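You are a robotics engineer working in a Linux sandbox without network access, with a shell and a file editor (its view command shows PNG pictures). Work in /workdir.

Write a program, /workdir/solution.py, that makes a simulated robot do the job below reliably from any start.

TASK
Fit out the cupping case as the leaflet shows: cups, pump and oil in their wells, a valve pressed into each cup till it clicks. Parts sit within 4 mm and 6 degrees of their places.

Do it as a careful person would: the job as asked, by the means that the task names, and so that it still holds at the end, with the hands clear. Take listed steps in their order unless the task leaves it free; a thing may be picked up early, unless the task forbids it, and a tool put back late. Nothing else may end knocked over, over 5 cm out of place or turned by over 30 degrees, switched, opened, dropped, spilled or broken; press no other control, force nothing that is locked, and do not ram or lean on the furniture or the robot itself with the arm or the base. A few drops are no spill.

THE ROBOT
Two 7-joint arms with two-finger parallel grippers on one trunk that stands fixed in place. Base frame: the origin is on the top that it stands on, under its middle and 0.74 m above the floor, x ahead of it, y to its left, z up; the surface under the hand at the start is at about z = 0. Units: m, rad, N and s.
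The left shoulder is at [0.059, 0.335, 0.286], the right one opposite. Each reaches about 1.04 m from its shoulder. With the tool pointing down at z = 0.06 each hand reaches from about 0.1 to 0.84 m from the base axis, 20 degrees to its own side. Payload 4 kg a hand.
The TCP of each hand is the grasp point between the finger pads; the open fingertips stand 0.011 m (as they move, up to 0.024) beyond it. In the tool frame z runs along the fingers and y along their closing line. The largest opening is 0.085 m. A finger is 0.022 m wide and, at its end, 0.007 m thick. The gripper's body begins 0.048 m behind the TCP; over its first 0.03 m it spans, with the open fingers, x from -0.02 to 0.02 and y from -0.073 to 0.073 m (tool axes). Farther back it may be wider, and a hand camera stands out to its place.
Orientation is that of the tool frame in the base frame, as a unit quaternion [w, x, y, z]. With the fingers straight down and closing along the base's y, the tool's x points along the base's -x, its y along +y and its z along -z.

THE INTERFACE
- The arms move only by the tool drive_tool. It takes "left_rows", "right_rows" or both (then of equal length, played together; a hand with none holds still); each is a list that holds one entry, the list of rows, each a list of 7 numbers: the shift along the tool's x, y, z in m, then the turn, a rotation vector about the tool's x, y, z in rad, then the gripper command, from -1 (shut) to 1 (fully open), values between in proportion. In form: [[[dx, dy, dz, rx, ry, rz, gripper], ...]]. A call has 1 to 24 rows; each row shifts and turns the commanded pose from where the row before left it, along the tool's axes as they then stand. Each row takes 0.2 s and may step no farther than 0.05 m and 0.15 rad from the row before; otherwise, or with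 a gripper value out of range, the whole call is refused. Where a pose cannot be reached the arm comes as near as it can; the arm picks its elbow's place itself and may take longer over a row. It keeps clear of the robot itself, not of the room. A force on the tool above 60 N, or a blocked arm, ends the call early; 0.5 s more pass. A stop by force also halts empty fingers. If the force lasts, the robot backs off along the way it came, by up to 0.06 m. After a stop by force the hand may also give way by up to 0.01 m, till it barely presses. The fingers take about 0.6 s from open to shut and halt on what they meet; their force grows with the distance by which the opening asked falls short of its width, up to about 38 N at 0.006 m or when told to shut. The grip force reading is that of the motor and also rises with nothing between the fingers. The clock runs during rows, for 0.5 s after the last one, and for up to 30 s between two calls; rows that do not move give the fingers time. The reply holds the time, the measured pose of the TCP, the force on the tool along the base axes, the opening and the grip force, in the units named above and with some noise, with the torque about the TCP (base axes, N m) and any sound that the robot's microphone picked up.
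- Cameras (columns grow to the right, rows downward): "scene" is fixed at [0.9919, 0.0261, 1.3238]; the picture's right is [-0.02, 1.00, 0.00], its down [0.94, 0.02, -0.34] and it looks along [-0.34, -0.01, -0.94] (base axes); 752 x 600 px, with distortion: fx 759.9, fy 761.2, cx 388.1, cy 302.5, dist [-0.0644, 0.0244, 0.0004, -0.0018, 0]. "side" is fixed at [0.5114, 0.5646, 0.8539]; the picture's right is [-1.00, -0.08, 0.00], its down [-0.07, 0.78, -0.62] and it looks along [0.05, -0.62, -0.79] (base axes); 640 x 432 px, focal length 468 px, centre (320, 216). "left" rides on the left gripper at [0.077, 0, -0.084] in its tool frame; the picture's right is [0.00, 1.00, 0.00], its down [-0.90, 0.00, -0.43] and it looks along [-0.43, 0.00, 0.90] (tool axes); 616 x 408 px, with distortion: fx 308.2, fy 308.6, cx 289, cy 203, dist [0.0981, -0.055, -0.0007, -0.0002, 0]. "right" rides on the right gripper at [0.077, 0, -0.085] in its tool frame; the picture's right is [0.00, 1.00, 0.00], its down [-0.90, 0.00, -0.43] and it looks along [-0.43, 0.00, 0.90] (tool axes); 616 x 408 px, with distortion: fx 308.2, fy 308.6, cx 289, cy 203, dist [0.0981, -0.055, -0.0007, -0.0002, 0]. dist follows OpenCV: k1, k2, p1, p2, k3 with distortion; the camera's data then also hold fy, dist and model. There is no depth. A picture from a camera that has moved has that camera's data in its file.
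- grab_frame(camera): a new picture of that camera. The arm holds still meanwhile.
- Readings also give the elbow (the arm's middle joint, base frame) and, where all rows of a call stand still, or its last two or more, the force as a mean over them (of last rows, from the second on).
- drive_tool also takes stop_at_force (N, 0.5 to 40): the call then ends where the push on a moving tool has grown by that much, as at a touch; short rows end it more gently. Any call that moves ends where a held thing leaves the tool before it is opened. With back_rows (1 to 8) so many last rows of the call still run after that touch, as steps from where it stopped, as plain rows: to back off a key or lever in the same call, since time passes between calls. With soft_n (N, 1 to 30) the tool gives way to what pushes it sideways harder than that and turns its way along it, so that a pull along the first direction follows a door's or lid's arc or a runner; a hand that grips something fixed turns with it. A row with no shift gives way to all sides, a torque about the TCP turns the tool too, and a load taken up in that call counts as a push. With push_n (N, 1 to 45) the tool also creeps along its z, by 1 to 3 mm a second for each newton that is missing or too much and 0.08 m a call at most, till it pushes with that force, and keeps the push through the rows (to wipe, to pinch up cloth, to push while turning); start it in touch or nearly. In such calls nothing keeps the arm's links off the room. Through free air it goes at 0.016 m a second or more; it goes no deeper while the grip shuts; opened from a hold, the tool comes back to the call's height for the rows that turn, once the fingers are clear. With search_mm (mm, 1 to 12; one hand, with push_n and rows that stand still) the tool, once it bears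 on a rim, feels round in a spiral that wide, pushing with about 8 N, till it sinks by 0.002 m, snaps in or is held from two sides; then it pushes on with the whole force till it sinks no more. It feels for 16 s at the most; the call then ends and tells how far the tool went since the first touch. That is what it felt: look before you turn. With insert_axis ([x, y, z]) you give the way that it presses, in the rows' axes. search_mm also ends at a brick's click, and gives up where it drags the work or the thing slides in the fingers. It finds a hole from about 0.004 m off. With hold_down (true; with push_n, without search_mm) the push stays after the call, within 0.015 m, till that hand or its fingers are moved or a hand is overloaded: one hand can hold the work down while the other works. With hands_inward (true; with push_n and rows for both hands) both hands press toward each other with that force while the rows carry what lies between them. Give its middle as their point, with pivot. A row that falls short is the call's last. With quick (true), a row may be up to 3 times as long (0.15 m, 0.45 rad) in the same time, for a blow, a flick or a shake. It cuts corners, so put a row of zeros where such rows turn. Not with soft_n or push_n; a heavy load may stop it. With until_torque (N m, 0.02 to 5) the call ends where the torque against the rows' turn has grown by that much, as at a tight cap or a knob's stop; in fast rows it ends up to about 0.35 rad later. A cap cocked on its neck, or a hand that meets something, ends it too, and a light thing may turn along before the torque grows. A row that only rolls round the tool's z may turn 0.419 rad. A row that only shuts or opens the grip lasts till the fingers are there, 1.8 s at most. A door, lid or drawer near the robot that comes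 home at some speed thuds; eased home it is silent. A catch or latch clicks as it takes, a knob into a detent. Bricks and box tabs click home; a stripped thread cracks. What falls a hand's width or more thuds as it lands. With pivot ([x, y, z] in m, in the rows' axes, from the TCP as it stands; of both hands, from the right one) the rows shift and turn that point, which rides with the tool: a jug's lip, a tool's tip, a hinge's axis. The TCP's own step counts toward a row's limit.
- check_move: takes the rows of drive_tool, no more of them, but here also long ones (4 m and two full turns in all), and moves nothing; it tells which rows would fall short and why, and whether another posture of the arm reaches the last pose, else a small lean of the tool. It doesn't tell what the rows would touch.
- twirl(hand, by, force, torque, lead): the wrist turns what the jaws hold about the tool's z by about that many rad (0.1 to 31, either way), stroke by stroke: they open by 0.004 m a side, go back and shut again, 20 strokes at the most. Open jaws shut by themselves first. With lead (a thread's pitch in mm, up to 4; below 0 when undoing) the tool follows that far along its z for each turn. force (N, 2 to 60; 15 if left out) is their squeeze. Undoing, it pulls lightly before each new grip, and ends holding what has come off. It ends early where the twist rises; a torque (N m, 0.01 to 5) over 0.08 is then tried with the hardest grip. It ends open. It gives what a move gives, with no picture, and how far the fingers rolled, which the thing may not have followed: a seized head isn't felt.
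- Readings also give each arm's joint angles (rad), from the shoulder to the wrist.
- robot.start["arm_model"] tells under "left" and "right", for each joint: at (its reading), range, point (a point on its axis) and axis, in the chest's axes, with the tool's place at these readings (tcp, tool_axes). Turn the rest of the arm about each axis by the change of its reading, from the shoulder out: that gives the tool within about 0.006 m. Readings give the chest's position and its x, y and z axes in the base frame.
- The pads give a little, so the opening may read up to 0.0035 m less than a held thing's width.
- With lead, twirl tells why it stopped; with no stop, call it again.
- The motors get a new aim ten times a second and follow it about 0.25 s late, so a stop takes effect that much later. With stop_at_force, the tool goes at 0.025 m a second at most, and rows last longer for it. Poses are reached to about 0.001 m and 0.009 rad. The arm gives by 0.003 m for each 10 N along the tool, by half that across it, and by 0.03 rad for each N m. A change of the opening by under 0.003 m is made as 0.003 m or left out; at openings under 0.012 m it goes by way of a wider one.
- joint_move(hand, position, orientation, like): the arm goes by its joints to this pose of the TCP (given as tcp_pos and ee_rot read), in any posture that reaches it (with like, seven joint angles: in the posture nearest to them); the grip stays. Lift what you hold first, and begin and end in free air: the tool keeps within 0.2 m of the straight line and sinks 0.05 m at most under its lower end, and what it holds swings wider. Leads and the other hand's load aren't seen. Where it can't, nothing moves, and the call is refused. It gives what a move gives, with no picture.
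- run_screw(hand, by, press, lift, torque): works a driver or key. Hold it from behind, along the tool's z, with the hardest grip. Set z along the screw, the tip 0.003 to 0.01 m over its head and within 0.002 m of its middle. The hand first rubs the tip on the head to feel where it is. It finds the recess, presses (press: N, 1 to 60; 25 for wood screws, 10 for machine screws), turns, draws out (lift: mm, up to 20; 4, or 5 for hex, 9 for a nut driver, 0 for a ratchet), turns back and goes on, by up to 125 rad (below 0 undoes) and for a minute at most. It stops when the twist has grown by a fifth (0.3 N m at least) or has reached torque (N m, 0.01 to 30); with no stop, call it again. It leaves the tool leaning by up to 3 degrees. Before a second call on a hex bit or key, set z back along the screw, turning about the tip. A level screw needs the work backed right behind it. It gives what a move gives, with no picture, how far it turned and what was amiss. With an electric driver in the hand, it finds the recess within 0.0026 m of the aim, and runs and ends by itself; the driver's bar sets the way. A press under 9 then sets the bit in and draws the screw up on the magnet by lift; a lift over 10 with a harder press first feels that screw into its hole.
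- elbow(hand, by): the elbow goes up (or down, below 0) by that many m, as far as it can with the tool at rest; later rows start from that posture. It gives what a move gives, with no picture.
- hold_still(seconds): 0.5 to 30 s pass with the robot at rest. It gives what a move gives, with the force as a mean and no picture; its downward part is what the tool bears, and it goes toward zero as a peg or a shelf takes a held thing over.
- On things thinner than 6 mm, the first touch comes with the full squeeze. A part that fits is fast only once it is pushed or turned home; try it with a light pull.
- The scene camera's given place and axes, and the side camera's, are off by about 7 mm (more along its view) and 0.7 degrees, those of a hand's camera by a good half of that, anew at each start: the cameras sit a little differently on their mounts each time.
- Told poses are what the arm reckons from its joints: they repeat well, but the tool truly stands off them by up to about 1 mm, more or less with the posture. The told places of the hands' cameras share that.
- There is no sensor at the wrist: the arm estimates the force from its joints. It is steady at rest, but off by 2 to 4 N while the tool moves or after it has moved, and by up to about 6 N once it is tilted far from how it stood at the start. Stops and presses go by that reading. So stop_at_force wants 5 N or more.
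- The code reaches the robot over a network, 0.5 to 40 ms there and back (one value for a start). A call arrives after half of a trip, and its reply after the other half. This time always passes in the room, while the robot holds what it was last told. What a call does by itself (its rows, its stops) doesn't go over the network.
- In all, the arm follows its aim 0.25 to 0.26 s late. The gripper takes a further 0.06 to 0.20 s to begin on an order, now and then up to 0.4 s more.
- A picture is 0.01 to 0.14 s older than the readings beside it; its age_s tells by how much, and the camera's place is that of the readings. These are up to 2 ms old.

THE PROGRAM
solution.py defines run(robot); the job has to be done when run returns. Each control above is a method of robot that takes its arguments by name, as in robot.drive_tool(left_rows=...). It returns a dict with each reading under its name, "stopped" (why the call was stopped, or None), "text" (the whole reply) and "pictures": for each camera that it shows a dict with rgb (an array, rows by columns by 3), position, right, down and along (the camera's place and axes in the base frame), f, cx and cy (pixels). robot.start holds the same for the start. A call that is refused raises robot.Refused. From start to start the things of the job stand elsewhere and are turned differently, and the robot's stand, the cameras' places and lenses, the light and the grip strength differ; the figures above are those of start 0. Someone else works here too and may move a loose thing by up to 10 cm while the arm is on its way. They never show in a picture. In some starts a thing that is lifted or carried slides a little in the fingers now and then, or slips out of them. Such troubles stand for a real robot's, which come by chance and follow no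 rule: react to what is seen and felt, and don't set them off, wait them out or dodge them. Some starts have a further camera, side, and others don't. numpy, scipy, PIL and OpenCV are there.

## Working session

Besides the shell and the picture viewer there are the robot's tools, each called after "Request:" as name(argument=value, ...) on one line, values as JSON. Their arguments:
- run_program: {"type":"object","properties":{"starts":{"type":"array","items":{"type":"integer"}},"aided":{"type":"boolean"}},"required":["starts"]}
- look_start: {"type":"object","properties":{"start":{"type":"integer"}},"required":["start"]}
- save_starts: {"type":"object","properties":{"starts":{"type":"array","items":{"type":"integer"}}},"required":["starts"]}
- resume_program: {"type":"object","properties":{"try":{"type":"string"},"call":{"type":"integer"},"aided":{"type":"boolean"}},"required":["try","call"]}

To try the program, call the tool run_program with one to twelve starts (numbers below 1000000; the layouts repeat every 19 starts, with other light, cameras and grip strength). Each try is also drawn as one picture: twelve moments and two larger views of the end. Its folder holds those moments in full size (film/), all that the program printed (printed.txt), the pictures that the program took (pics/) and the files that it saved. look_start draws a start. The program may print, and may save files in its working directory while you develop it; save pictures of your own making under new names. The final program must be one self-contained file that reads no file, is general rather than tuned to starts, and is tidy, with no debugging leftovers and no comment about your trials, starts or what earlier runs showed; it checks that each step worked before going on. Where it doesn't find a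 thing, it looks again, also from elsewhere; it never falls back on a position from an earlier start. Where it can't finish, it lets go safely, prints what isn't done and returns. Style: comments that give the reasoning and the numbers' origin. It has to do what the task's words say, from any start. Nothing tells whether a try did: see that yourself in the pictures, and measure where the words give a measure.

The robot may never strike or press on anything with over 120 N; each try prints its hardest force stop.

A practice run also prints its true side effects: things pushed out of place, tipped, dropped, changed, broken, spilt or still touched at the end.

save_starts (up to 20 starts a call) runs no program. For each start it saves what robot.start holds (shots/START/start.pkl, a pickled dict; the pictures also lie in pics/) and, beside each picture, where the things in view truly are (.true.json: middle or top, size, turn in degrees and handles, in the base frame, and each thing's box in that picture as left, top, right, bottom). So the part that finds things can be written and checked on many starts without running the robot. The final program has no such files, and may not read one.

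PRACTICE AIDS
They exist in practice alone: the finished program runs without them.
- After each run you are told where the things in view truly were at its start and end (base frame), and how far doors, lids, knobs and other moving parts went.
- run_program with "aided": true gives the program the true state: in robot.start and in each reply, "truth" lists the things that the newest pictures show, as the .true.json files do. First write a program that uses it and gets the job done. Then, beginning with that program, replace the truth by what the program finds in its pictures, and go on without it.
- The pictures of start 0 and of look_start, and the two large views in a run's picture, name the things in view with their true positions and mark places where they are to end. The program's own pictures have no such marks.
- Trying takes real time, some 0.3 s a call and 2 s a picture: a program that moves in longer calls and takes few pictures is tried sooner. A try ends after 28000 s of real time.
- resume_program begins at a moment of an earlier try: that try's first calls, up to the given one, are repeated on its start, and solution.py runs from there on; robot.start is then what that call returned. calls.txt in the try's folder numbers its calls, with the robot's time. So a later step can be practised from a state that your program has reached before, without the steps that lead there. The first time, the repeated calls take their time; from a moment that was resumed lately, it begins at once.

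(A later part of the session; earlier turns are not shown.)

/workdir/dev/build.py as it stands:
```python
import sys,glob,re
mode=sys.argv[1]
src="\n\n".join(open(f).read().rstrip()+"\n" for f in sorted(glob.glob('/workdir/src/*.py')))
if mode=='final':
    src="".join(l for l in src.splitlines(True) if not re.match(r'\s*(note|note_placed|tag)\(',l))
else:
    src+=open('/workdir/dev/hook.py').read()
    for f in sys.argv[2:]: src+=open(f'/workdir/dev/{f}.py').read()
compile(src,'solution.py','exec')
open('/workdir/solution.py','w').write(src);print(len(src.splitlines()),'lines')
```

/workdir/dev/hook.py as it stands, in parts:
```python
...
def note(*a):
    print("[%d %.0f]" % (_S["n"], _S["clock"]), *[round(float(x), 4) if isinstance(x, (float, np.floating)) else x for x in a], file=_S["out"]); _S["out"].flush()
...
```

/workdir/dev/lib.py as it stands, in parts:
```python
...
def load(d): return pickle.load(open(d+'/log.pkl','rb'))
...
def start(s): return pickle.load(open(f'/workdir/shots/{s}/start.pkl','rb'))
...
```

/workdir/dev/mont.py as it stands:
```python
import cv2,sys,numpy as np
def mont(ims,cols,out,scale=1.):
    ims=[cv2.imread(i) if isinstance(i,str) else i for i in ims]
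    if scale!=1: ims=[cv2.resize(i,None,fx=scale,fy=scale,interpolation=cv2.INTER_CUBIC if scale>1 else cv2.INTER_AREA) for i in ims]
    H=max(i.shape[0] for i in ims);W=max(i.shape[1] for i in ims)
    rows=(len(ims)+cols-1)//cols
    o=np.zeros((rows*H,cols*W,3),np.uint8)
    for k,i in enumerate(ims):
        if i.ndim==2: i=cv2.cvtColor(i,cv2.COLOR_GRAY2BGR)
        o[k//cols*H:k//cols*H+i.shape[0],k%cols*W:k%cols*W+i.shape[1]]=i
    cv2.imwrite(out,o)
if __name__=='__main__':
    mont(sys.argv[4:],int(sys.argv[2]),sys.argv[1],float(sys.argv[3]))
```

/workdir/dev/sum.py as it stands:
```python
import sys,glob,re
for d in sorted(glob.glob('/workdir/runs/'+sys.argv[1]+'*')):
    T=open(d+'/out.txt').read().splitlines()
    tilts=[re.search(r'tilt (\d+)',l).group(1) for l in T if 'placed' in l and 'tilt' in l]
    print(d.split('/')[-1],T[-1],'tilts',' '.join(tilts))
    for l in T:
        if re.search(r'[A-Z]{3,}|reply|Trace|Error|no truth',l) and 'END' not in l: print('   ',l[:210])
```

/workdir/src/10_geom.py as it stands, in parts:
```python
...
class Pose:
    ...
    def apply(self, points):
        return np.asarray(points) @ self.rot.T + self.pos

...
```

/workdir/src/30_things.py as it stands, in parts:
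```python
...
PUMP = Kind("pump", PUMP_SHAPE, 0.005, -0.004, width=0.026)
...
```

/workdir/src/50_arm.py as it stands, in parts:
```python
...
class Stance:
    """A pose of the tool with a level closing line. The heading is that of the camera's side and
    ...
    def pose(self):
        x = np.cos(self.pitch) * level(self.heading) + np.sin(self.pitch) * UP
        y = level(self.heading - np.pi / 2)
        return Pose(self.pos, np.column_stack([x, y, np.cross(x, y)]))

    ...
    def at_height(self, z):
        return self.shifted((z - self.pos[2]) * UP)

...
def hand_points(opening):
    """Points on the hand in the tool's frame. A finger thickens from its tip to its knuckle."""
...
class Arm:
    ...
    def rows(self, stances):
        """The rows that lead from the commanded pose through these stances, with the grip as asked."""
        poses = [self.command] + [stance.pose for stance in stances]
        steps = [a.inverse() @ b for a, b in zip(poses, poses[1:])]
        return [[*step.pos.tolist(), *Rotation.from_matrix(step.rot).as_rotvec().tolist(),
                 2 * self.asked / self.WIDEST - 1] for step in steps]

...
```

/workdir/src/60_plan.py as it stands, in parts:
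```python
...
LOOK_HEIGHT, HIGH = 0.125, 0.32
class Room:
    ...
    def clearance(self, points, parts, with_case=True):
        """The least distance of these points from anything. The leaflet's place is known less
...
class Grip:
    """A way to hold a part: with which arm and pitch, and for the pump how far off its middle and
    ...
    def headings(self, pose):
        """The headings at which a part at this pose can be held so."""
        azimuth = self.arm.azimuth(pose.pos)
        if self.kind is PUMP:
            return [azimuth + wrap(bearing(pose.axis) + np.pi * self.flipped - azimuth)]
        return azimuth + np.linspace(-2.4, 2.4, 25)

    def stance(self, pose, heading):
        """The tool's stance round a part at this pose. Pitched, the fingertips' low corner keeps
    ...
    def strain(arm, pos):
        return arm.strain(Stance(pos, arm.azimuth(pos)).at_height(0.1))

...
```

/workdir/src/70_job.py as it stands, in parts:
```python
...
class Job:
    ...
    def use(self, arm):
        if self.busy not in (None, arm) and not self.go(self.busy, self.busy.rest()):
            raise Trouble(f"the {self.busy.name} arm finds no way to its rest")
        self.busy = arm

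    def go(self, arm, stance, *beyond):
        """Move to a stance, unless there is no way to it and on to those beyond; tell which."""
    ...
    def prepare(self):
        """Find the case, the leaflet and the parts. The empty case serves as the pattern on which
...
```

Request:
run_program(starts=[104,111,112,113,114,115,116,118], aided=true)

```text
start 104: the program ran to its end; ended at 410 s after 368 calls; force stops 0; side effects: none; picture: runs/020_start104/film.png
truly, at the start (base frame, m): cupping case middle [0.39, 0.086, 0.011], turned 138.0 degrees; large vacuum cup middle [0.51, -0.131, 0.033], turned 127.0 degrees; large vacuum cup middle [0.686, -0.099, 0.033], turned 127.0 degrees; medium vacuum cup middle [0.558, -0.195, 0.033], turned 127.0 degrees; medium vacuum cup middle [0.574, -0.083, 0.033], turned 127.0 degrees; small vacuum cup middle [0.622, -0.147, 0.033], turned 127.0 degrees; small vacuum cup middle [0.638, -0.035, 0.033], turned 127.0 degrees; hand pump middle [0.121, 0.229, 0.017], turned -135.0 degrees; glide oil bottle middle [0.204, 0.181, 0.042], turned 163.0 degrees; cup valve middle [0.287, 0.277, 0.018], turned 135.0 degrees; cup valve middle [0.256, 0.245, 0.018], turned 135.0 degrees; cup valve middle [0.252, 0.312, 0.018], turned 135.0 degrees; cup valve middle [0.22, 0.281, 0.018], turned 135.0 degrees; cup valve middle [0.217, 0.348, 0.018], turned 135.0 degrees; cup valve middle [0.185, 0.316, 0.018], turned 135.0 degrees; leaflet middle [0.243, -0.203, 0.133], turned 149.0 degrees
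truly, at the end (base frame, m): cupping case middle [0.39, 0.086, 0.011], turned 138.0 degrees; large vacuum cup middle [0.416, -0.025, 0.038], turned 133.0 degrees; large vacuum cup middle [0.465, 0.029, 0.038], turned 149.0 degrees; medium vacuum cup middle [0.408, 0.081, 0.038], turned 151.0 degrees; medium vacuum cup middle [0.358, 0.025, 0.038], turned 128.0 degrees; small vacuum cup middle [0.304, 0.073, 0.038], turned 168.0 degrees; small vacuum cup middle [0.353, 0.129, 0.038], turned 158.0 degrees; hand pump middle [0.121, 0.228, 0.017], turned -135.0 degrees; glide oil bottle middle [0.287, 0.139, 0.047], turned 130.0 degrees; cup valve middle [0.304, 0.073, 0.073], turned 136.0 degrees; cup valve middle [0.416, -0.025, 0.073], turned 138.0 degrees; cup valve middle [0.408, 0.081, 0.073], turned 135.0 degrees; cup valve middle [0.465, 0.029, 0.073], turned 137.0 degrees; cup valve middle [0.353, 0.129, 0.073], turned 138.0 degrees; cup valve middle [0.358, 0.025, 0.073], turned 140.0 degrees
No arm can take the pump to its place; trying again.
No arm can take the pump to its place; trying again.
No arm can take the pump to its place; trying again.
No arm can take the pump to its place; trying again.
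No arm can take the pump to its place; trying again.
No arm can take the pump to its place; trying again.
Stopped: a pump could not be brought to its place.
Not in place: pump

start 111: the program ran to its end; ended at 697 s after 648 calls; force stops 0; side effects: none; picture: runs/020_start111/film.png
truly, at the start (base frame, m): cupping case middle [0.446, -0.052, 0.011], turned 134.0 degrees; large vacuum cup middle [0.59, -0.214, 0.033], turned 133.0 degrees; large vacuum cup middle [0.762, -0.163, 0.033], turned 133.0 degrees; medium vacuum cup middle [0.645, -0.272, 0.033], turned 133.0 degrees; medium vacuum cup middle [0.649, -0.159, 0.033], turned 133.0 degrees; small vacuum cup middle [0.703, -0.218, 0.033], turned 133.0 degrees; small vacuum cup middle [0.707, -0.105, 0.033], turned 133.0 degrees; hand pump middle [0.207, 0.157, 0.017], turned -128.0 degrees; glide oil bottle middle [0.232, 0.086, 0.042], turned -134.0 degrees; cup valve middle [0.366, 0.226, 0.018], turned 142.0 degrees; cup valve middle [0.339, 0.191, 0.018], turned 142.0 degrees; cup valve middle [0.326, 0.257, 0.018], turned 142.0 degrees; cup valve middle [0.299, 0.221, 0.018], turned 142.0 degrees; cup valve middle [0.287, 0.287, 0.018], turned 142.0 degrees; cup valve middle [0.259, 0.252, 0.018], turned 142.0 degrees; leaflet middle [0.254, -0.205, 0.133], turned 136.0 degrees
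truly, at the end (base frame, m): cupping case middle [0.446, -0.052, 0.011], turned 134.0 degrees; large vacuum cup middle [0.462, -0.166, 0.038], turned 133.0 degrees; large vacuum cup middle [0.516, -0.115, 0.038], turned 135.0 degrees; medium vacuum cup middle [0.41, -0.11, 0.038], turned 137.0 degrees; medium vacuum cup middle [0.461, -0.059, 0.038], turned 149.0 degrees; small vacuum cup middle [0.36, -0.058, 0.038], turned 165.0 degrees; small vacuum cup middle [0.414, -0.007, 0.038], turned 121.0 degrees; hand pump middle [0.517, -0.019, 0.022], turned 134.0 degrees; glide oil bottle middle [0.347, 0.008, 0.047], turned -164.0 degrees; cup valve middle [0.461, -0.059, 0.073], turned 138.0 degrees; cup valve middle [0.517, -0.115, 0.073], turned 140.0 degrees; cup valve middle [0.41, -0.11, 0.073], turned 144.0 degrees; cup valve middle [0.462, -0.166, 0.073], turned 144.0 degrees; cup valve middle [0.414, -0.007, 0.073], turned 138.0 degrees; cup valve middle [0.36, -0.058, 0.073], turned 148.0 degrees
No large cup is to be seen; trying again.
No large cup is to be seen; trying again.
No large cup is to be seen; trying again.
No large cup is to be seen; trying again.
No large cup is to be seen; trying again.
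No large cup is to be seen; trying again.
Stopped: a large cup could not be brought to its place.
Not in place: large cup, small cup, small cup

start 112: the program ran to its end; ended at 441 s after 387 calls; force stops 0; side effects: none; picture: runs/020_start112/film.png
truly, at the start (base frame, m): cupping case middle [0.483, -0.006, 0.011], turned 15.0 degrees; large vacuum cup middle [0.535, -0.33, 0.029], turned 42.0 degrees; large vacuum cup middle [0.743, -0.198, 0.033], turned 135.0 degrees; medium vacuum cup middle [0.629, -0.311, 0.033], turned 135.0 degrees; medium vacuum cup middle [0.629, -0.198, 0.033], turned 135.0 degrees; small vacuum cup middle [0.686, -0.255, 0.033], turned 135.0 degrees; small vacuum cup middle [0.686, -0.141, 0.033], turned 135.0 degrees; hand pump middle [0.208, 0.15, 0.017], turned -135.0 degrees; glide oil bottle middle [0.241, 0.098, 0.042], turned -52.0 degrees; cup valve middle [0.375, 0.198, 0.018], turned 135.0 degrees; cup valve middle [0.343, 0.166, 0.018], turned 135.0 degrees; cup valve middle [0.339, 0.233, 0.018], turned 135.0 degrees; cup valve middle [0.308, 0.202, 0.018], turned 135.0 degrees; cup valve middle [0.304, 0.269, 0.018], turned 135.0 degrees; cup valve middle [0.272, 0.237, 0.018], turned 135.0 degrees; valve tray middle [0.269, 0.163, 0.007], turned 135.0 degrees
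truly, at the end (base frame, m): cupping case middle [0.483, -0.006, 0.011], turned 15.0 degrees; large vacuum cup middle [0.376, 0.033, 0.038], turned 89.0 degrees; large vacuum cup middle [0.394, -0.038, 0.038], turned -160.0 degrees; medium vacuum cup middle [0.469, -0.02, 0.038], turned 113.0 degrees; medium vacuum cup middle [0.451, 0.053, 0.038], turned 132.0 degrees; small vacuum cup middle [0.521, 0.072, 0.038], turned 169.0 degrees; small vacuum cup middle [0.539, 0.001, 0.038], turned 153.0 degrees; hand pump middle [0.479, -0.084, 0.022], turned 15.0 degrees; glide oil bottle middle [0.584, 0.049, 0.047], turned -48.0 degrees; cup valve middle [0.521, 0.072, 0.073], turned 140.0 degrees; cup valve middle [0.451, 0.053, 0.073], turned 131.0 degrees; cup valve middle [0.469, -0.02, 0.073], turned 131.0 degrees; cup valve middle [0.376, 0.033, 0.073], turned 131.0 degrees; cup valve middle [0.539, 0.001, 0.073], turned 136.0 degrees; cup valve middle [0.394, -0.038, 0.073], turned 130.0 degrees
The case is fitted out.

start 113: the program ran to its end; ended at 711 s after 650 calls; force stops 0; side effects: none; picture: runs/020_start113/film.png
truly, at the start (base frame, m): cupping case middle [0.466, -0.017, 0.011], turned 138.0 degrees; large vacuum cup middle [0.604, -0.244, 0.033], turned 144.0 degrees; large vacuum cup middle [0.763, -0.161, 0.033], turned 144.0 degrees; medium vacuum cup middle [0.669, -0.291, 0.033], turned 144.0 degrees; medium vacuum cup middle [0.651, -0.179, 0.033], turned 144.0 degrees; small vacuum cup middle [0.716, -0.226, 0.033], turned 144.0 degrees; small vacuum cup middle [0.698, -0.114, 0.033], turned 144.0 degrees; hand pump middle [0.212, 0.164, 0.017], turned -134.0 degrees; glide oil bottle middle [0.284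, 0.09, 0.042], turned 37.0 degrees; cup valve middle [0.378, 0.215, 0.018], turned 136.0 degrees; cup valve middle [0.347, 0.182, 0.018], turned 136.0 degrees; cup valve middle [0.342, 0.25, 0.018], turned 136.0 degrees; cup valve middle [0.311, 0.217, 0.018], turned 136.0 degrees; cup valve middle [0.306, 0.284, 0.018], turned 136.0 degrees; cup valve middle [0.275, 0.252, 0.018], turned 136.0 degrees; leaflet middle [0.315, -0.277, 0.133], turned 145.0 degrees
truly, at the end (base frame, m): cupping case middle [0.466, -0.017, 0.011], turned 138.0 degrees; large vacuum cup middle [0.491, -0.129, 0.038], turned 148.0 degrees; large vacuum cup middle [0.542, -0.074, 0.038], turned 149.0 degrees; medium vacuum cup middle [0.434, -0.076, 0.038], turned 175.0 degrees; medium vacuum cup middle [0.484, -0.023, 0.038], turned 135.0 degrees; small vacuum cup middle [0.38, -0.029, 0.038], turned 179.0 degrees; small vacuum cup middle [0.43, 0.027, 0.038], turned 146.0 degrees; hand pump middle [0.536, 0.021, 0.022], turned 137.0 degrees; glide oil bottle middle [0.364, 0.037, 0.047], turned 14.0 degrees; cup valve middle [0.484, -0.023, 0.073], turned 135.0 degrees; cup valve middle [0.542, -0.074, 0.073], turned 138.0 degrees; cup valve middle [0.434, -0.076, 0.073], turned 140.0 degrees; cup valve middle [0.491, -0.129, 0.073], turned 142.0 degrees; cup valve middle [0.43, 0.027, 0.073], turned 135.0 degrees; cup valve middle [0.38, -0.029, 0.073], turned 136.0 degrees; leaflet middle [0.315, -0.277, 0.133], turned 145.0 degrees
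No large cup is to be seen; trying again.
No large cup is to be seen; trying again.
No large cup is to be seen; trying again.
No large cup is to be seen; trying again.
No large cup is to be seen; trying again.
No large cup is to be seen; trying again.
Stopped: a large cup could not be brought to its place.
Not in place: large cup, large cup, small cup, small cup

start 114: the program ran to its end; ended at 713 s after 653 calls; force stops 0; side effects: none; picture: runs/020_start114/film.png
truly, at the start (base frame, m): cupping case middle [0.476, -0.026, 0.011], turned -31.0 degrees; large vacuum cup middle [0.519, -0.366, 0.029], turned -137.0 degrees; large vacuum cup middle [0.791, -0.216, 0.033], turned 125.0 degrees; medium vacuum cup middle [0.661, -0.308, 0.033], turned 125.0 degrees; medium vacuum cup middle [0.68, -0.196, 0.033], turned 125.0 degrees; small vacuum cup middle [0.726, -0.262, 0.033], turned 125.0 degrees; small vacuum cup middle [0.745, -0.15, 0.033], turned 125.0 degrees; hand pump middle [0.208, 0.15, 0.017], turned -135.0 degrees; glide oil bottle middle [0.245, 0.119, 0.042], turned 17.0 degrees; cup valve middle [0.375, 0.198, 0.018], turned 135.0 degrees; cup valve middle [0.343, 0.166, 0.018], turned 135.0 degrees; cup valve middle [0.339, 0.233, 0.018], turned 135.0 degrees; cup valve middle [0.308, 0.202, 0.018], turned 135.0 degrees; cup valve middle [0.304, 0.269, 0.018], turned 135.0 degrees; cup valve middle [0.272, 0.237, 0.018], turned 135.0 degrees; valve tray middle [0.269, 0.163, 0.007], turned 135.0 degrees
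truly, at the end (base frame, m): cupping case middle [0.476, -0.026, 0.011], turned -31.0 degrees; large vacuum cup middle [0.431, 0.079, 0.038], turned -84.0 degrees; large vacuum cup middle [0.392, 0.016, 0.038], turned 140.0 degrees; medium vacuum cup middle [0.497, 0.037, 0.038], turned 130.0 degrees; medium vacuum cup middle [0.457, -0.024, 0.038], turned 162.0 degrees; small vacuum cup middle [0.558, 0.0, 0.038], turned 153.0 degrees; small vacuum cup middle [0.519, -0.062, 0.038], turned 117.0 degrees; hand pump middle [0.415, -0.076, 0.022], turned -32.0 degrees; glide oil bottle middle [0.586, -0.06, 0.047], turned 33.0 degrees; cup valve middle [0.558, 0.0, 0.073], turned 132.0 degrees; cup valve middle [0.457, -0.024, 0.073], turned 135.0 degrees; cup valve middle [0.431, 0.079, 0.073], turned 131.0 degrees; cup valve middle [0.497, 0.037, 0.073], turned 133.0 degrees; cup valve middle [0.519, -0.062, 0.073], turned 132.0 degrees; cup valve middle [0.392, 0.016, 0.073], turned 135.0 degrees
No large cup is to be seen; trying again.
No large cup is to be seen; trying again.
No large cup is to be seen; trying again.
No large cup is to be seen; trying again.
No large cup is to be seen; trying again.
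No large cup is to be seen; trying again.
Stopped: a large cup could not be brought to its place.
Not in place: large cup, small cup, small cup

start 115: the program ran to its end; ended at 730 s after 656 calls; force stops 0; side effects: none; picture: runs/020_start115/film.png
truly, at the start (base frame, m): cupping case middle [0.447, -0.058, 0.011], turned -43.0 degrees; large vacuum cup middle [0.538, -0.329, 0.029], turned -46.0 degrees; large vacuum cup middle [0.791, -0.206, 0.033], turned 140.0 degrees; medium vacuum cup middle [0.687, -0.328, 0.033], turned 140.0 degrees; medium vacuum cup middle [0.678, -0.215, 0.033], turned 140.0 degrees; small vacuum cup middle [0.739, -0.267, 0.033], turned 140.0 degrees; small vacuum cup middle [0.73, -0.154, 0.033], turned 140.0 degrees; hand pump middle [0.216, 0.154, 0.017], turned -128.0 degrees; glide oil bottle middle [0.251, 0.065, 0.042], turned -41.0 degrees; cup valve middle [0.376, 0.221, 0.018], turned 142.0 degrees; cup valve middle [0.348, 0.186, 0.018], turned 142.0 degrees; cup valve middle [0.337, 0.252, 0.018], turned 142.0 degrees; cup valve middle [0.309, 0.217, 0.018], turned 142.0 degrees; cup valve middle [0.298, 0.283, 0.018], turned 142.0 degrees; cup valve middle [0.27, 0.248, 0.018], turned 142.0 degrees; leaflet middle [0.253, -0.222, 0.133], turned 138.0 degrees
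truly, at the end (base frame, m): cupping case middle [0.447, -0.058, 0.011], turned -43.0 degrees; large vacuum cup middle [0.424, 0.056, 0.038], turned -11.0 degrees; large vacuum cup middle [0.373, 0.001, 0.038], turned 131.0 degrees; medium vacuum cup middle [0.481, 0.001, 0.038], turned 142.0 degrees; medium vacuum cup middle [0.43, -0.051, 0.038], turned 144.0 degrees; small vacuum cup middle [0.533, -0.048, 0.038], turned 131.0 degrees; small vacuum cup middle [0.483, -0.101, 0.038], turned 131.0 degrees; hand pump middle [0.376, -0.094, 0.022], turned -43.0 degrees; glide oil bottle middle [0.548, -0.113, 0.047], turned -70.0 degrees; cup valve middle [0.43, -0.051, 0.073], turned 141.0 degrees; cup valve middle [0.481, 0.001, 0.073], turned 142.0 degrees; cup valve middle [0.424, 0.056, 0.073], turned 147.0 degrees; cup valve middle [0.373, 0.001, 0.073], turned 146.0 degrees; cup valve middle [0.483, -0.101, 0.073], turned 147.0 degrees; cup valve middle [0.533, -0.048, 0.073], turned 137.0 degrees
No large cup is to be seen; trying again.
No large cup is to be seen; trying again.
No large cup is to be seen; trying again.
No large cup is to be seen; trying again.
No large cup is to be seen; trying again.
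No large cup is to be seen; trying again.
Stopped: a large cup could not be brought to its place.
Not in place: large cup, small cup

start 116: the program ran to its end; ended at 758 s after 695 calls; force stops 0; side effects: none; picture: runs/020_start116/film.png
truly, at the start (base frame, m): cupping case middle [0.473, -0.087, 0.011], turned 87.0 degrees; large vacuum cup middle [0.405, -0.37, 0.033], turned 61.0 degrees; large vacuum cup middle [0.574, -0.462, 0.033], turned 83.0 degrees; medium vacuum cup middle [0.415, -0.443, 0.033], turned 83.0 degrees; medium vacuum cup middle [0.504, -0.373, 0.033], turned 83.0 degrees; small vacuum cup middle [0.495, -0.452, 0.033], turned 83.0 degrees; small vacuum cup middle [0.584, -0.383, 0.033], turned 83.0 degrees; hand pump middle [0.414, 0.218, 0.017], turned -170.0 degrees; glide oil bottle middle [0.421, 0.166, 0.042], turned 81.0 degrees; cup valve middle [0.578, 0.161, 0.018], turned 100.0 degrees; cup valve middle [0.534, 0.154, 0.018], turned 100.0 degrees; cup valve middle [0.57, 0.21, 0.018], turned 100.0 degrees; cup valve middle [0.525, 0.203, 0.018], turned 100.0 degrees; cup valve middle [0.561, 0.26, 0.018], turned 100.0 degrees; cup valve middle [0.517, 0.252, 0.018], turned 100.0 degrees; valve tray middle [0.471, 0.194, 0.007], turned 100.0 degrees
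truly, at the end (base frame, m): cupping case middle [0.473, -0.087, 0.011], turned 87.0 degrees; large vacuum cup middle [0.476, -0.18, 0.038], turned 90.0 degrees; large vacuum cup middle [0.402, -0.177, 0.038], turned 99.0 degrees; medium vacuum cup middle [0.48, -0.103, 0.038], turned 96.0 degrees; medium vacuum cup middle [0.406, -0.099, 0.038], turned 100.0 degrees; small vacuum cup middle [0.41, -0.027, 0.038], turned 128.0 degrees; small vacuum cup middle [0.484, -0.031, 0.038], turned 109.0 degrees; hand pump middle [0.545, -0.115, 0.022], turned 87.0 degrees; glide oil bottle middle [0.451, 0.026, 0.047], turned 83.0 degrees; cup valve middle [0.41, -0.027, 0.073], turned 95.0 degrees; cup valve middle [0.484, -0.031, 0.073], turned 103.0 degrees; cup valve middle [0.48, -0.103, 0.073], turned 102.0 degrees; cup valve middle [0.406, -0.099, 0.073], turned 98.0 degrees; cup valve middle [0.402, -0.177, 0.073], turned 97.0 degrees; cup valve middle [0.476, -0.18, 0.073], turned 109.0 degrees; cup tray middle [0.499, -0.413, 0.006], turned 83.0 degrees
The pump slipped from the fingers; trying again.
No large cup is to be seen; trying again.
No large cup is to be seen; trying again.
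No large cup is to be seen; trying again.
No large cup is to be seen; trying again.
No large cup is to be seen; trying again.
No large cup is to be seen; trying again.
Stopped: a large cup could not be brought to its place.
Not in place: large cup, large cup, small cup

start 118: the program ran to its end; ended at 716 s after 654 calls; force stops 0; side effects: none; picture: runs/020_start118/film.png
truly, at the start (base frame, m): cupping case middle [0.453, -0.032, 0.011], turned 131.0 degrees; large vacuum cup middle [0.538, -0.346, 0.029], turned 25.0 degrees; large vacuum cup middle [0.781, -0.185, 0.033], turned 141.0 degrees; medium vacuum cup middle [0.679, -0.309, 0.033], turned 141.0 degrees; medium vacuum cup middle [0.668, -0.196, 0.033], turned 141.0 degrees; small vacuum cup middle [0.73, -0.247, 0.033], turned 141.0 degrees; small vacuum cup middle [0.719, -0.135, 0.033], turned 141.0 degrees; hand pump middle [0.222, 0.168, 0.017], turned -125.0 degrees; glide oil bottle middle [0.264, 0.05, 0.042], turned 168.0 degrees; cup valve middle [0.378, 0.244, 0.018], turned 145.0 degrees; cup valve middle [0.352, 0.207, 0.018], turned 145.0 degrees; cup valve middle [0.337, 0.273, 0.018], turned 145.0 degrees; cup valve middle [0.311, 0.236, 0.018], turned 145.0 degrees; cup valve middle [0.296, 0.301, 0.018], turned 145.0 degrees; cup valve middle [0.271, 0.265, 0.018], turned 145.0 degrees; leaflet middle [0.253, -0.193, 0.133], turned 133.0 degrees
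truly, at the end (base frame, m): cupping case middle [0.453, -0.032, 0.011], turned 131.0 degrees; large vacuum cup middle [0.467, -0.147, 0.038], turned 52.0 degrees; large vacuum cup middle [0.521, -0.097, 0.038], turned 138.0 degrees; medium vacuum cup middle [0.414, -0.087, 0.038], turned 138.0 degrees; medium vacuum cup middle [0.469, -0.038, 0.038], turned 140.0 degrees; small vacuum cup middle [0.422, 0.015, 0.038], turned 143.0 degrees; small vacuum cup middle [0.367, -0.032, 0.038], turned 130.0 degrees; hand pump middle [0.526, -0.003, 0.022], turned 131.0 degrees; glide oil bottle middle [0.358, 0.033, 0.047], turned 145.0 degrees; cup valve middle [0.367, -0.032, 0.073], turned 140.0 degrees; cup valve middle [0.469, -0.038, 0.073], turned 141.0 degrees; cup valve middle [0.414, -0.087, 0.073], turned 148.0 degrees; cup valve middle [0.422, 0.015, 0.073], turned 146.0 degrees; cup valve middle [0.521, -0.097, 0.073], turned 133.0 degrees; cup valve middle [0.467, -0.147, 0.073], turned 145.0 degrees
No large cup is to be seen; trying again.
No large cup is to be seen; trying again.
No large cup is to be seen; trying again.
No large cup is to be seen; trying again.
No large cup is to be seen; trying again.
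No large cup is to be seen; trying again.
Stopped: a large cup could not be brought to its place.
Not in place: large cup, small cup
```

```bash
cd /workdir && python3 dev/sum.py 020 | grep -v "DOUBT\|SEEK\|to be seen" | cut -c1-200 | head -70; ls runs/020_start104/pics | tail -3
```

```text
020_start104 [368 410] END real 473 s, cpu 26 s tilts 0 0 0 0 0 0 0 0 0 0 0 0 0
    [347 388] TROUBLE no arm can take the pump to its place
    [350 390] TROUBLE no arm can take the pump to its place
    [353 393] TROUBLE no arm can take the pump to its place
    [356 395] TROUBLE no arm can take the pump to its place
    [359 398] TROUBLE no arm can take the pump to its place
    [362 400] TROUBLE no arm can take the pump to its place
020_start111 [648 698] END real 732 s, cpu 47 s tilts 0 0 0 0 0 0 0 0 0 0 0 0 0 3 0 0 0
020_start112 [387 441] END real 512 s, cpu 24 s tilts 0 0 0 0 0 0 0 0 0 0 0 0 0 6 0 0 0
020_start113 [650 711] END real 753 s, cpu 47 s tilts 0 0 0 0 0 0 0 0 0 0 0 0 0 11 0 0 0
020_start114 [653 713] END real 731 s, cpu 44 s tilts 0 0 0 0 0 0 0 0 0 0 0 0 0 9 0 0 0
020_start115 [656 730] END real 757 s, cpu 45 s tilts 0 0 0 0 0 0 0 0 0 0 0 0 0 3 0 0 0
    [39 65]    PHANTOM medium cup [0.258 0.033 0.004]
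020_start116 [695 758] END real 821 s, cpu 51 s tilts 0 0 0 0 0 0 0 0 0 0 0 0 0 82 0 0 0
    [213 261]    SLIDE valve [ 0.715  0.221 -0.199] tilt 0 4 [0.476, -0.181, 0.08] open 0.0084
    [370 422]    SLIDE pump [-42.707  34.112  24.318] tilt 5 80 [0.469, 0.123, 0.02] open 0.0207
    [370 422]    reply {'stopped in row 7 (left hand)': 'the held thing left the tool; the commanded pose is now the measured one'}
    [370 422] TROUBLE the pump slipped from the fingers
    [391 442] NOT IN
    [397 446] NOT IN
    [403 451] NOT IN
020_start118 [654 716] END real 734 s, cpu 46 s tilts 0 0 0 0 0 0 0 0 0 0 0 0 0 11 0 0 0
    [39 62]    PHANTOM large cup [0.2   0.161 0.004]
402_right.png
405_right.json
405_right.png
```

View /workdir/runs/020_start104/film.png

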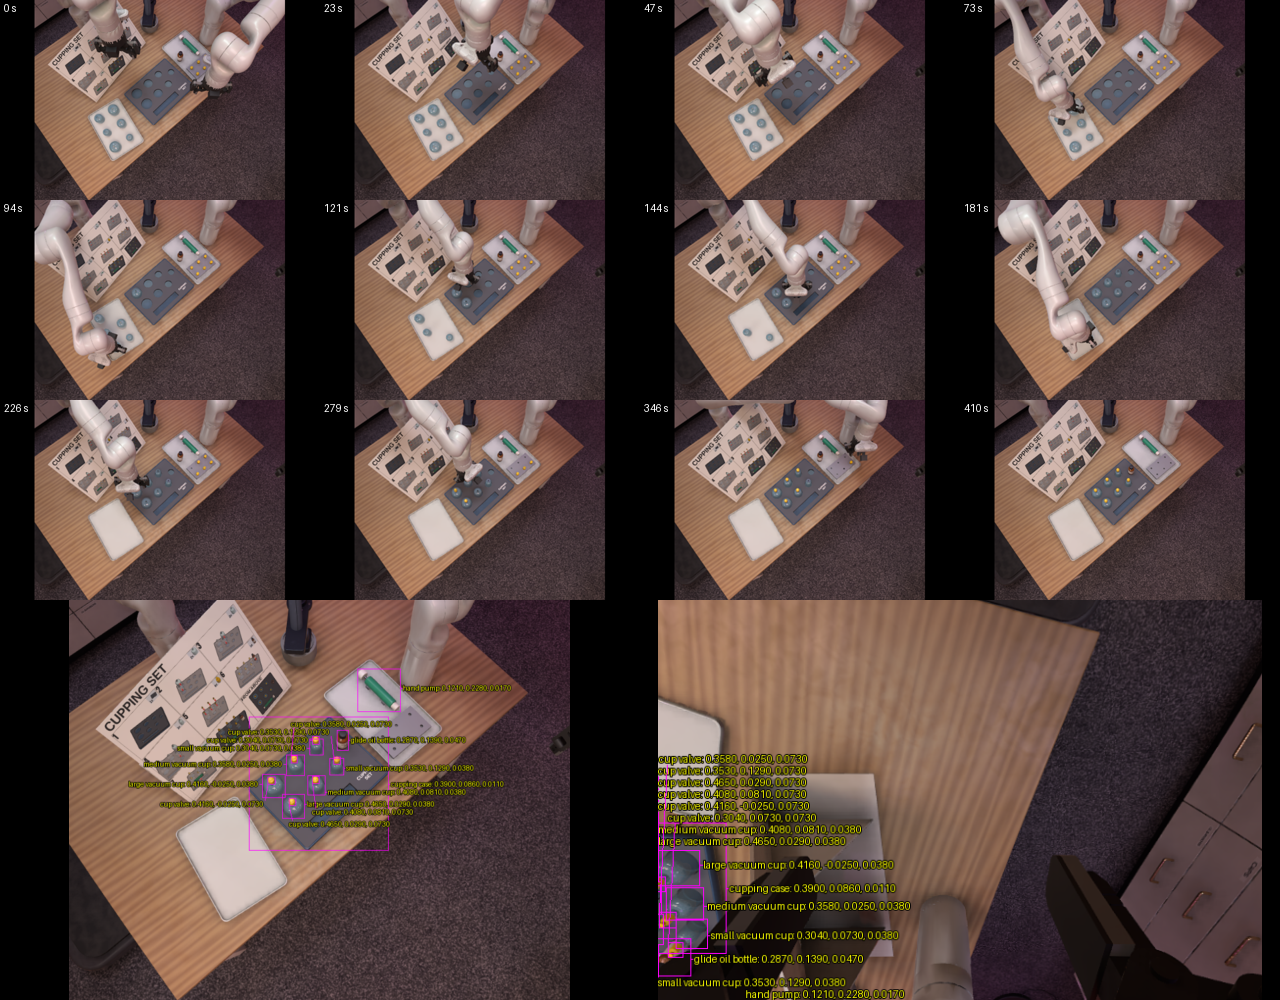

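```bash
cd /workdir && sed -n '/== 13/,/== 0/p' runs/020_start116/out.txt | cut -c1-190 | head -70; python3 - <<'EOF'
import pickle,numpy as np
np.set_printoptions(suppress=True,precision=3)
for run,rng in (('020_start116',range(366,372)),):
    C=pickle.load(open(f'runs/{run}/calls.pkl','rb'))
    for c in C:
        if c['n'] in rng:
            r=c['r']; print(c['n'],c['name'],len(c['k'].get('left_rows',[[]])[0]),r.get('clock'),r.get('left_tcp_pos'),r.get('left_opening'),r.get('left_grasp_force'),r.get('heard'))
EOF
```

```text
[356 408] == 13 pump
[359 412] loose p
[360 412] grip left 0.0 -0.025 twist 0.4506
[363 415] part [-0.381  0.144 -0.34   1.262] 500 0.8726 0.5942
[365 417] part [-0.024 -0.579 -0.485 -1.242] 462 0.8324 0.5187
[367 419] gripped 0.026 26.4
[370 422]    SLIDE pump [-42.707  34.112  24.318] tilt 5 80 [0.469, 0.123, 0.02] open 0.0207
[370 422]    reply {'stopped in row 7 (left hand)': 'the held thing left the tool; the commanded pose is now the measured one'}
[370 422] TROUBLE the pump slipped from the fingers
[374 426] loose p
[374 426] == 13 pump
[377 428] loose p
[378 428] grip left 0.0 -0.025 twist 0.4296
[381 431] part [-0.467 -0.063 -0.414  0.935] 426 0.7422 0.5632
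[383 432] part [-0.373 -0.008  0.195  3.862] 332 0.5993 0.4918
[385 434] gripped 0.0255 23.3
[389 440] held [-1.105 -0.23   0.002  6.643 -1.664] (160, np.float64(0.6866952789699571)) [-0.443  0.097 -2.187 35.884  4.316] (211, np.float64(0.890295358649789))
[389 440] held err  [ 0.639  0.551 -1.381] tilt 81 est -2
[389 440] case [-0.157  0.24  -0.    -1.499] 37 0.9737
[391 442] lowered True [-0.194  0.696  6.702] [ 0.3 -0.1  1.6]
[391 442] NOT IN
[395 444] held [-1.129 -0.326 -0.021  7.449 -0.438] (159, np.float64(0.6824034334763949)) [-0.475 -0.022 -2.114 35.416  4.949] (204, np.float64(0.8607594936708861))
[395 444] held err  [ 0.333  0.035 -1.322] tilt 81 est 0
[395 444] case [-0.263 -0.028 -0.    -0.041] 37 0.9487
[397 446] lowered False [ 0.392 -0.352  6.73 ] [-1.2  1.2  3.3]
[397 446] NOT IN
[401 449] held [-0.848 -0.31   0.012  8.806  0.174] (159, np.float64(0.6853448275862069)) [-0.182  0.003 -2.04  36.449  5.54 ] (205, np.float64(0.8760683760683761))
[401 449] held err  [ 0.437  0.3   -1.837] tilt 81 est 0
[401 449] case [ 0.068 -0.133 -0.011  0.095] 41 0.9111
[403 451] lowered False [0.749 0.098 6.804] [-0.3  2.5  4.9]
[403 451] NOT IN
[407 453] held [-1.059 -0.295  0.016  9.637  0.544] (160, np.float64(0.6837606837606838)) [-0.46  -0.004 -1.901 36.244  5.794] (206, np.float64(0.869198312236287))
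[407 453] held err  [ 0.382  0.793 -1.301] tilt 81 est -0
[407 453] case [-0.133  0.123 -0.001 -0.538] 38 0.95
[409 456] lowered True [-0.41   0.098  6.481] [-1.3  1.2  0.3]
[413 460] case [-0.002  0.704  0.076  1.192] 144 0.9474
[413 460] placed  [-0.59   0.839  0.   ] tilt 82 87.0 case err [0.556 0.865]
[413 460] part [ 0.182 -1.032 -0.002 -3.535] 121 0.5084 0.6713
[413 460] inspect pump [ 0.182 -1.032 -0.002]
[416 462] case [-0.188 -0.636 -0.064 -0.015] 225 0.9956
[416 462] placed  [-0.171  0.417 -0.   ] tilt 0 99.0 case err [0.367 0.229]
[416 462] part [-2.828 -2.203  0.019  1.601] 19 0.2714 0.032
[416 462] inspect large cup None
[416 462] part [ 0.843  4.202 -0.032 -1.389] 40 0.354 0.1881
[416 462] inspect large cup None
[416 462] part [-4.461 -2.693  0.027 -0.196] 20 0.3922 0.1786
[416 462] inspect medium cup None
[416 462] part [-0.971  0.167 -0.011 -0.223] 37 0.6379 0.3217
[416 462] inspect medium cup [-0.971  0.167 -0.011]
[416 462] part [0.018 0.709 0.001 0.801] 26 0.8125 0.2544
[416 462] inspect small cup [0.018 0.709 0.001]
[416 462] part [-0.429 -1.06  -0.03   0.845] 23 0.7419 0.2114
[416 462] inspect small cup None
[416 462] part [-0.572 -0.062  0.01  -0.549] 34 0.8947 0.7205
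[416 462] inspect valve [-0.572 -0.062  0.01 ]
[416 462] part [-0.739  0.826  0.01  -0.009] 42 0.9767 0.7265
[416 462] inspect valve [-0.739  0.826  0.01 ]
[416 462] part [-0.056 -0.438 -0.02  -0.063] 31 0.9688 0.7285
[416 462] inspect valve [-0.056 -0.438 -0.02 ]
[416 462] part [-0.622 -0.089 -0.007 -0.506] 36 0.973 0.7373
[416 462] inspect valve [-0.622 -0.089 -0.007]
[416 462] part [ 0.184  0.278 -0.035  0.479] 33 0.9706 0.7205
[416 462] inspect valve [ 0.184  0.278 -0.035]
[416 462] part [-0.367  0.294 -0.023 -0.421] 34 0.9714 0.7355
[416 462] inspect valve [-0.367  0.294 -0.023]
[416 462] part [ 0.845 -0.452 -0.029  0.144] 82 0.9111 0.5896
[416 462] inspect oil [ 0.845 -0.452 -0.029]
[416 462] part [ 0.786 -0.6    0.022  7.973] 77 0.7778 0.5173
[416 462] inspect pump [ 0.786 -0.6    0.022]
[416 462] DOUBT [0, 1, 2, 5]
366 drive_tool 1 417.7 [0.4388, 0.2219, 0.0366] 0.0392 0.1 None
367 drive_tool 2 419.2 [0.4391, 0.2215, 0.0376] 0.026 26.4 None
368 drive_tool 2 420.1 [0.4388, 0.221, 0.0661] 0.026 26.0 None
369 check_move 19 None None None None None
370 drive_tool 22 422.0 [0.542, 0.1467, 0.0652] 0.0207 0.0 None
371 drive_tool 2 423.2 [0.5419, 0.1468, 0.0651] 0.0316 0.1 None
```

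```bash
cd /workdir && sed -n '/== 13/,$p' runs/020_start104/out.txt | cut -c1-190 | head -12; cat dev/lib.py; ls dev shots | tr '\n' ' '; python3 - <<'EOF'
import json
for s in (9,28,12,31):
    T=json.load(open(f'shots/{s}/pics/000_scene.true.json'))
    T=T if isinstance(T,list) else T['things']
    print(s,[(t['name'],t['centre'],t['yaw']) for t in T if 'pump' in t['name'] or 'case' in t['name']])
EOF
```

```text
[347 388] == 13 pump
[347 388] TROUBLE no arm can take the pump to its place
[350 390] loose p
[350 390] == 13 pump
[350 390] TROUBLE no arm can take the pump to its place
[353 393] loose p
[353 393] == 13 pump
[353 393] TROUBLE no arm can take the pump to its place
[356 395] loose p
[356 395] == 13 pump
[356 395] TROUBLE no arm can take the pump to its place
[359 398] loose p
import glob,sys,pickle
sys.path.insert(0,'/workdir/dev')
from mont import mont
note=tag=lambda *a:None
for _f in sorted(glob.glob('/workdir/src/*.py')): exec(compile(open(_f).read(),_f,'exec'))
np.set_printoptions(suppress=True,linewidth=160,precision=4)
def load(d): return pickle.load(open(d+'/log.pkl','rb'))
def mkview(e,mount=np.zeros(6)):
    if e['cam'] in('left','right'): return View(e['pic'],Pose(e['p'],e['R']),e['w'],mount)
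    return View(e['pic'])
def draw(view,pts,im=None,k=3,col=(0,0,255)):
    if im is None: im=cv2.resize(view.rgb[...,::-1].astype(np.uint8),None,fx=k,fy=k,interpolation=cv2.INTER_CUBIC)
    for u in view.project(pts): cv2.circle(im,(int(round((u[0]+.5)*k-.5)),int(round((u[1]+.5)*k-.5))),0 if k<3 else 1,col,-1)
    return im
def crop(view,im,p,r,k=3):
    u=(view.project(np.array(p))*k).astype(int);pad=cv2.copyMakeBorder(im,r,r,r,r,0)
    u=np.clip(u,0,[im.shape[1],im.shape[0]])
    return pad[u[1]:u[1]+2*r,u[0]:u[0]+2*r]
sys.path.insert(0,'/workdir');from tab import truth
KN={'large':LARGE,'medium':MEDIUM,'small':SMALL,'cup valve':VALVE,'oil':OIL,'pump':PUMP}
def tpart(t):
    for k,K in KN.items():
        if k in t['name']:
            p=Part(K,Pose.along(t['centre'],level(np.radians(t['yaw']))) if K is PUMP else Pose([*t['centre'][:2],t['foot_top_z'][0]]));p.t=t
            return p
def tget(T,key):
    for t in T:
        if key in t['name']: return Pose.flat(*t['centre'][:2],np.radians(t['yaw']-(90 if key=='leaflet' else 0)))
def start(s): return pickle.load(open(f'/workdir/shots/{s}/start.pkl','rb'))
def sview(d,cam):
    if cam in('left','right'):
        w,x,y,z=d[cam+'_ee_rot'];return View(d['pictures'][cam],Pose(d[cam+'_tcp_pos'],Rotation.from_quat((x,y,z,w)).as_matrix()),d[cam+'_opening'])
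    return View(d['pictures'][cam])

import os
KINDS={k.name:k for k in (*CUPS,VALVE,OIL,PUMP)}
def entries(d):
    d=d if '/' in d else glob.glob('/workdir/runs/'+d+'*')[0]
    L=load(d)
    F=sorted((f for f in glob.glob(d+'/pics/*.png') if not os.path.basename(f).startswith('000')),key=lambda f:int(os.path.basename(f).split('_')[0]))
    F=F[len(F)-len(L):]
    for e,f in zip(L,F):
        assert e['cam'] in f,(e['cam'],f); e['file']=f; e['run']=os.path.basename(d)
    return L
def ev(e,mount=None):
    pic=dict(e['pic'])
    if 'rgb' not in pic: pic['rgb']=cv2.imread(e['file'])[...,::-1]
    if e['cam'] in('left','right'): return View(pic,Pose(e['p'],e['R']),e['w'],np.array(e['mount'] if mount is None else mount))
    return View(pic)
def mk(t): return Part(KINDS[t[0]],Pose(t[1],t[2]))
try: MOUNTS=pickle.load(open('/workdir/dev/mounts.pkl','rb'))
except Exception: MOUNTS={}
def cv(e): return ev(e,MOUNTS.get((e['run'],e['cam'])))
def zoom(view,centre,half,k,pts=(),gain=1.0):
    u=np.round(view.project(np.array(centre))).astype(int); x0,y0=u-half
    im=cv2.copyMakeBorder(np.clip(view.rgb[...,::-1]*gain,0,255).astype(np.uint8),600,600,600,600,0)[y0+600:y0+600+2*half,x0+600:x0+600+2*half]
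    im=cv2.resize(im,None,fx=k,fy=k,interpolation=cv2.INTER_CUBIC)
    for P,col in pts:
        U=P if P.shape[-1]==2 else view.project(P)
        for p in U: cv2.circle(im,(int(round((p[0]-x0+.5)*k-.5)),int(round((p[1]-y0+.5)*k-.5))),1 if k>2 else 0,col,-1)
    return im
def near_truth(e,kind,pos):
    c=[p for p in map(tpart,e['truth']) if p and p.kind is kind]
    return min(c,key=lambda p:np.linalg.norm(p.pose.pos-pos)) if c else None
import re
dev: aided.py build.py cam0.py casefit.py hook.py lg.py lib.py mont.py mot.py mot2.py mounts.pkl press.py resume.py sum.py t1.py t_cal.py t_det.py t_fit.py t_held.py t_pump.py t_shape.py t_shape2.py watch.py xp.py  shots: 0 1 10 11 12 13 14 15 16 17 18 19 2 20 21 22 23 24 25 26 27 28 29 3 30 31 32 33 34 35 36 37 4 41 5 6 7 8 9 9 [('cupping case', [0.39, 0.086, 0.011], 138.0), ('hand pump', [0.121, 0.229, 0.017], -135.0)]
28 [('cupping case', [0.39, 0.086, 0.011], 138.0), ('hand pump', [0.121, 0.229, 0.017], -135.0)]
12 [('cupping case', [0.376, -0.01, 0.011], 45.0), ('hand pump', [0.106, 0.2, 0.017], -133.0)]
31 [('cupping case', [0.376, -0.01, 0.011], 45.0), ('hand pump', [0.106, 0.2, 0.017], -133.0)]
```

```bash
cd /workdir && cat > dev/xp.py <<'EOF'
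RES = ('020_start104', 346, 13)
import re
def _jrun(self):
    self.prepare(); R, L = self.arms; room = self.room
    self.use(R)
    self.go(R, Stance((0.25, 0.12, 0.125), 0.8))
    pump = [p for p in room.loose if p.kind is PUMP][0]
    note(pump.pose.pos, pump.pose.axis, R.shoulder, L.shoulder)
    for w in (0.085, 0.04):
      R.asked = w
      for flipped in (True,):
        for offset in (-0.03, 0, 0.03):
            for pitch in (-0.3, 0, 0.3):
                g = Grip(R, PUMP, pitch, offset, flipped)
                st = g.stance(pump.pose, g.headings(pump.pose)[0])
                gap = room.clearance(st.pose.apply(hand_points(0.04)), [])
                gapw = room.clearance(st.at_height(LOOK_HEIGHT).pose.apply(hand_points(0.085)), [])
                r = self.robot.check_move(right_rows=[R.rows([Stance(R.stance.pos, st.heading, pitch), st.at_height(LOOK_HEIGHT), st])])
                note(w, flipped, offset, pitch, "strain %.2f gap %.3f wide %.3f" % (R.strain(st), gap, gapw), re.findall(r"row (\d)[^;]*?(other arm|stretched|itself|limit)[^;]*; short by ([\d.]+)", r["text"]) or r["text"][:30])
Job.run = _jrun
Job.withdraw = lambda self: None
EOF
python3 dev/build.py dev resume xp; grep -n "^34[4-8]\b" runs/020_start104/calls.txt | cut -c1-100
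```

```text
1635 lines
344:344 385.0 s drive_tool
345:345 386.4 s drive_tool
346:346 387.9 s drive_tool
347:347 387.9 s grab_frame
348:348 389.1 s drive_tool
```

Request:
resume_program(try="020_start104", call=346, aided=true)

```text
start 104: the program ran to its end; ended at 392 s after 20 calls; force stops 0; side effects: none; picture: runs/021_start104/film.png
truly, at the start (base frame, m): cupping case middle [0.39, 0.086, 0.011], turned 138.0 degrees; large vacuum cup middle [0.51, -0.131, 0.033], turned 127.0 degrees; large vacuum cup middle [0.686, -0.099, 0.033], turned 127.0 degrees; medium vacuum cup middle [0.558, -0.195, 0.033], turned 127.0 degrees; medium vacuum cup middle [0.574, -0.083, 0.033], turned 127.0 degrees; small vacuum cup middle [0.622, -0.147, 0.033], turned 127.0 degrees; small vacuum cup middle [0.638, -0.035, 0.033], turned 127.0 degrees; hand pump middle [0.121, 0.229, 0.017], turned -135.0 degrees; glide oil bottle middle [0.204, 0.181, 0.042], turned 163.0 degrees; cup valve middle [0.287, 0.277, 0.018], turned 135.0 degrees; cup valve middle [0.256, 0.245, 0.018], turned 135.0 degrees; cup valve middle [0.252, 0.312, 0.018], turned 135.0 degrees; cup valve middle [0.22, 0.281, 0.018], turned 135.0 degrees; cup valve middle [0.217, 0.348, 0.018], turned 135.0 degrees; cup valve middle [0.185, 0.316, 0.018], turned 135.0 degrees; leaflet middle [0.243, -0.203, 0.133], turned 149.0 degrees
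truly, at the end (base frame, m): cupping case middle [0.39, 0.086, 0.011], turned 138.0 degrees; large vacuum cup middle [0.416, -0.025, 0.038], turned 133.0 degrees; large vacuum cup middle [0.465, 0.029, 0.038], turned 149.0 degrees; medium vacuum cup middle [0.408, 0.081, 0.038], turned 151.0 degrees; medium vacuum cup middle [0.358, 0.025, 0.038], turned 128.0 degrees; small vacuum cup middle [0.304, 0.073, 0.038], turned 168.0 degrees; small vacuum cup middle [0.353, 0.129, 0.038], turned 158.0 degrees; hand pump middle [0.121, 0.228, 0.017], turned -135.0 degrees; glide oil bottle middle [0.287, 0.139, 0.047], turned 130.0 degrees; cup valve middle [0.304, 0.073, 0.073], turned 136.0 degrees; cup valve middle [0.416, -0.025, 0.073], turned 138.0 degrees; cup valve middle [0.408, 0.081, 0.073], turned 135.0 degrees; cup valve middle [0.465, 0.029, 0.073], turned 137.0 degrees; cup valve middle [0.353, 0.129, 0.073], turned 138.0 degrees; cup valve middle [0.358, 0.025, 0.073], turned 140.0 degrees; valve tray middle [0.181, 0.241, 0.007], turned 135.0 degrees
Not in place: oil, pump
```

```bash
cd /workdir && cut -c1-200 runs/021_start104/out.txt; python3 - <<'EOF'
import pickle
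d=pickle.load(open('shots/9/start.pkl','rb'))
import numpy as np
print({k:np.round(v,3).tolist() for k,v in d['arm_model']['left'].items() if k in('point','axis')})
EOF
```

```text
[348 391] [0.123 0.229 0.017] [-0.707 -0.707  0.   ] [ 0.06  -0.33   0.286] [0.06  0.33  0.286]
[349 391] 0.085 True -0.03 -0.3 strain 0.20 gap 0.004 wide -0.009 right hand would fall short: r
[350 391] 0.085 True -0.03 0 strain 0.00 gap 0.004 wide -0.008 right hand would fall short: r
[351 391] 0.085 True -0.03 0.3 strain 0.00 gap 0.004 wide -0.009 right hand would fall short: r
[352 391] 0.085 True 0 -0.3 strain 0.04 gap 0.004 wide -0.009 right hand would fall short: r
[353 391] 0.085 True 0 0 strain 0.00 gap 0.005 wide -0.008 right hand would fall short: r
[354 391] 0.085 True 0 0.3 strain 0.00 gap 0.012 wide -0.003 every row is in reach
[355 391] 0.085 True 0.03 -0.3 strain 0.00 gap 0.006 wide -0.006 [('2', 'other arm', '0.008')]
[356 391] 0.085 True 0.03 0 strain 0.00 gap 0.016 wide 0.006 every row is in reach
[357 391] 0.085 True 0.03 0.3 strain 0.01 gap 0.019 wide 0.017 every row is in reach
[358 391] 0.04 True -0.03 -0.3 strain 0.20 gap 0.004 wide -0.009 right hand would fall short: r
[359 391] 0.04 True -0.03 0 strain 0.00 gap 0.004 wide -0.008 right hand would fall short: r
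[360 391] 0.04 True -0.03 0.3 strain 0.00 gap 0.004 wide -0.009 right hand would fall short: r
[361 391] 0.04 True 0 -0.3 strain 0.04 gap 0.004 wide -0.009 right hand would fall short: r
[362 391] 0.04 True 0 0 strain 0.00 gap 0.005 wide -0.008 right hand would fall short: r
[363 391] 0.04 True 0 0.3 strain 0.00 gap 0.012 wide -0.003 every row is in reach
[364 391] 0.04 True 0.03 -0.3 strain 0.00 gap 0.006 wide -0.006 [('2', 'other arm', '0.008')]
[365 391] 0.04 True 0.03 0 strain 0.00 gap 0.016 wide 0.006 every row is in reach
[366 391] 0.04 True 0.03 0.3 strain 0.01 gap 0.019 wide 0.017 every row is in reach
[366 391] END real 5 s, cpu 1 s
{'point': [[0.06, 0.33, -0.128], [0.064, 0.327, 0.0], [0.162, 0.436, 0.151], [0.251, 0.547, 0.306], [0.379, 0.389, 0.352], [0.446, 0.31, 0.372], [0.446, 0.31, 0.205]], 'axis': [[0.0, 0.0, -1.0], [0.774, -0.634, 0.0], [0.441, 0.538, 0.718], [0.642, 0.37, -0.672], [0.636, -0.746, 0.197], [0.761, 0.649, 0.001], [0.0, 0.001, -1.0]]}
```

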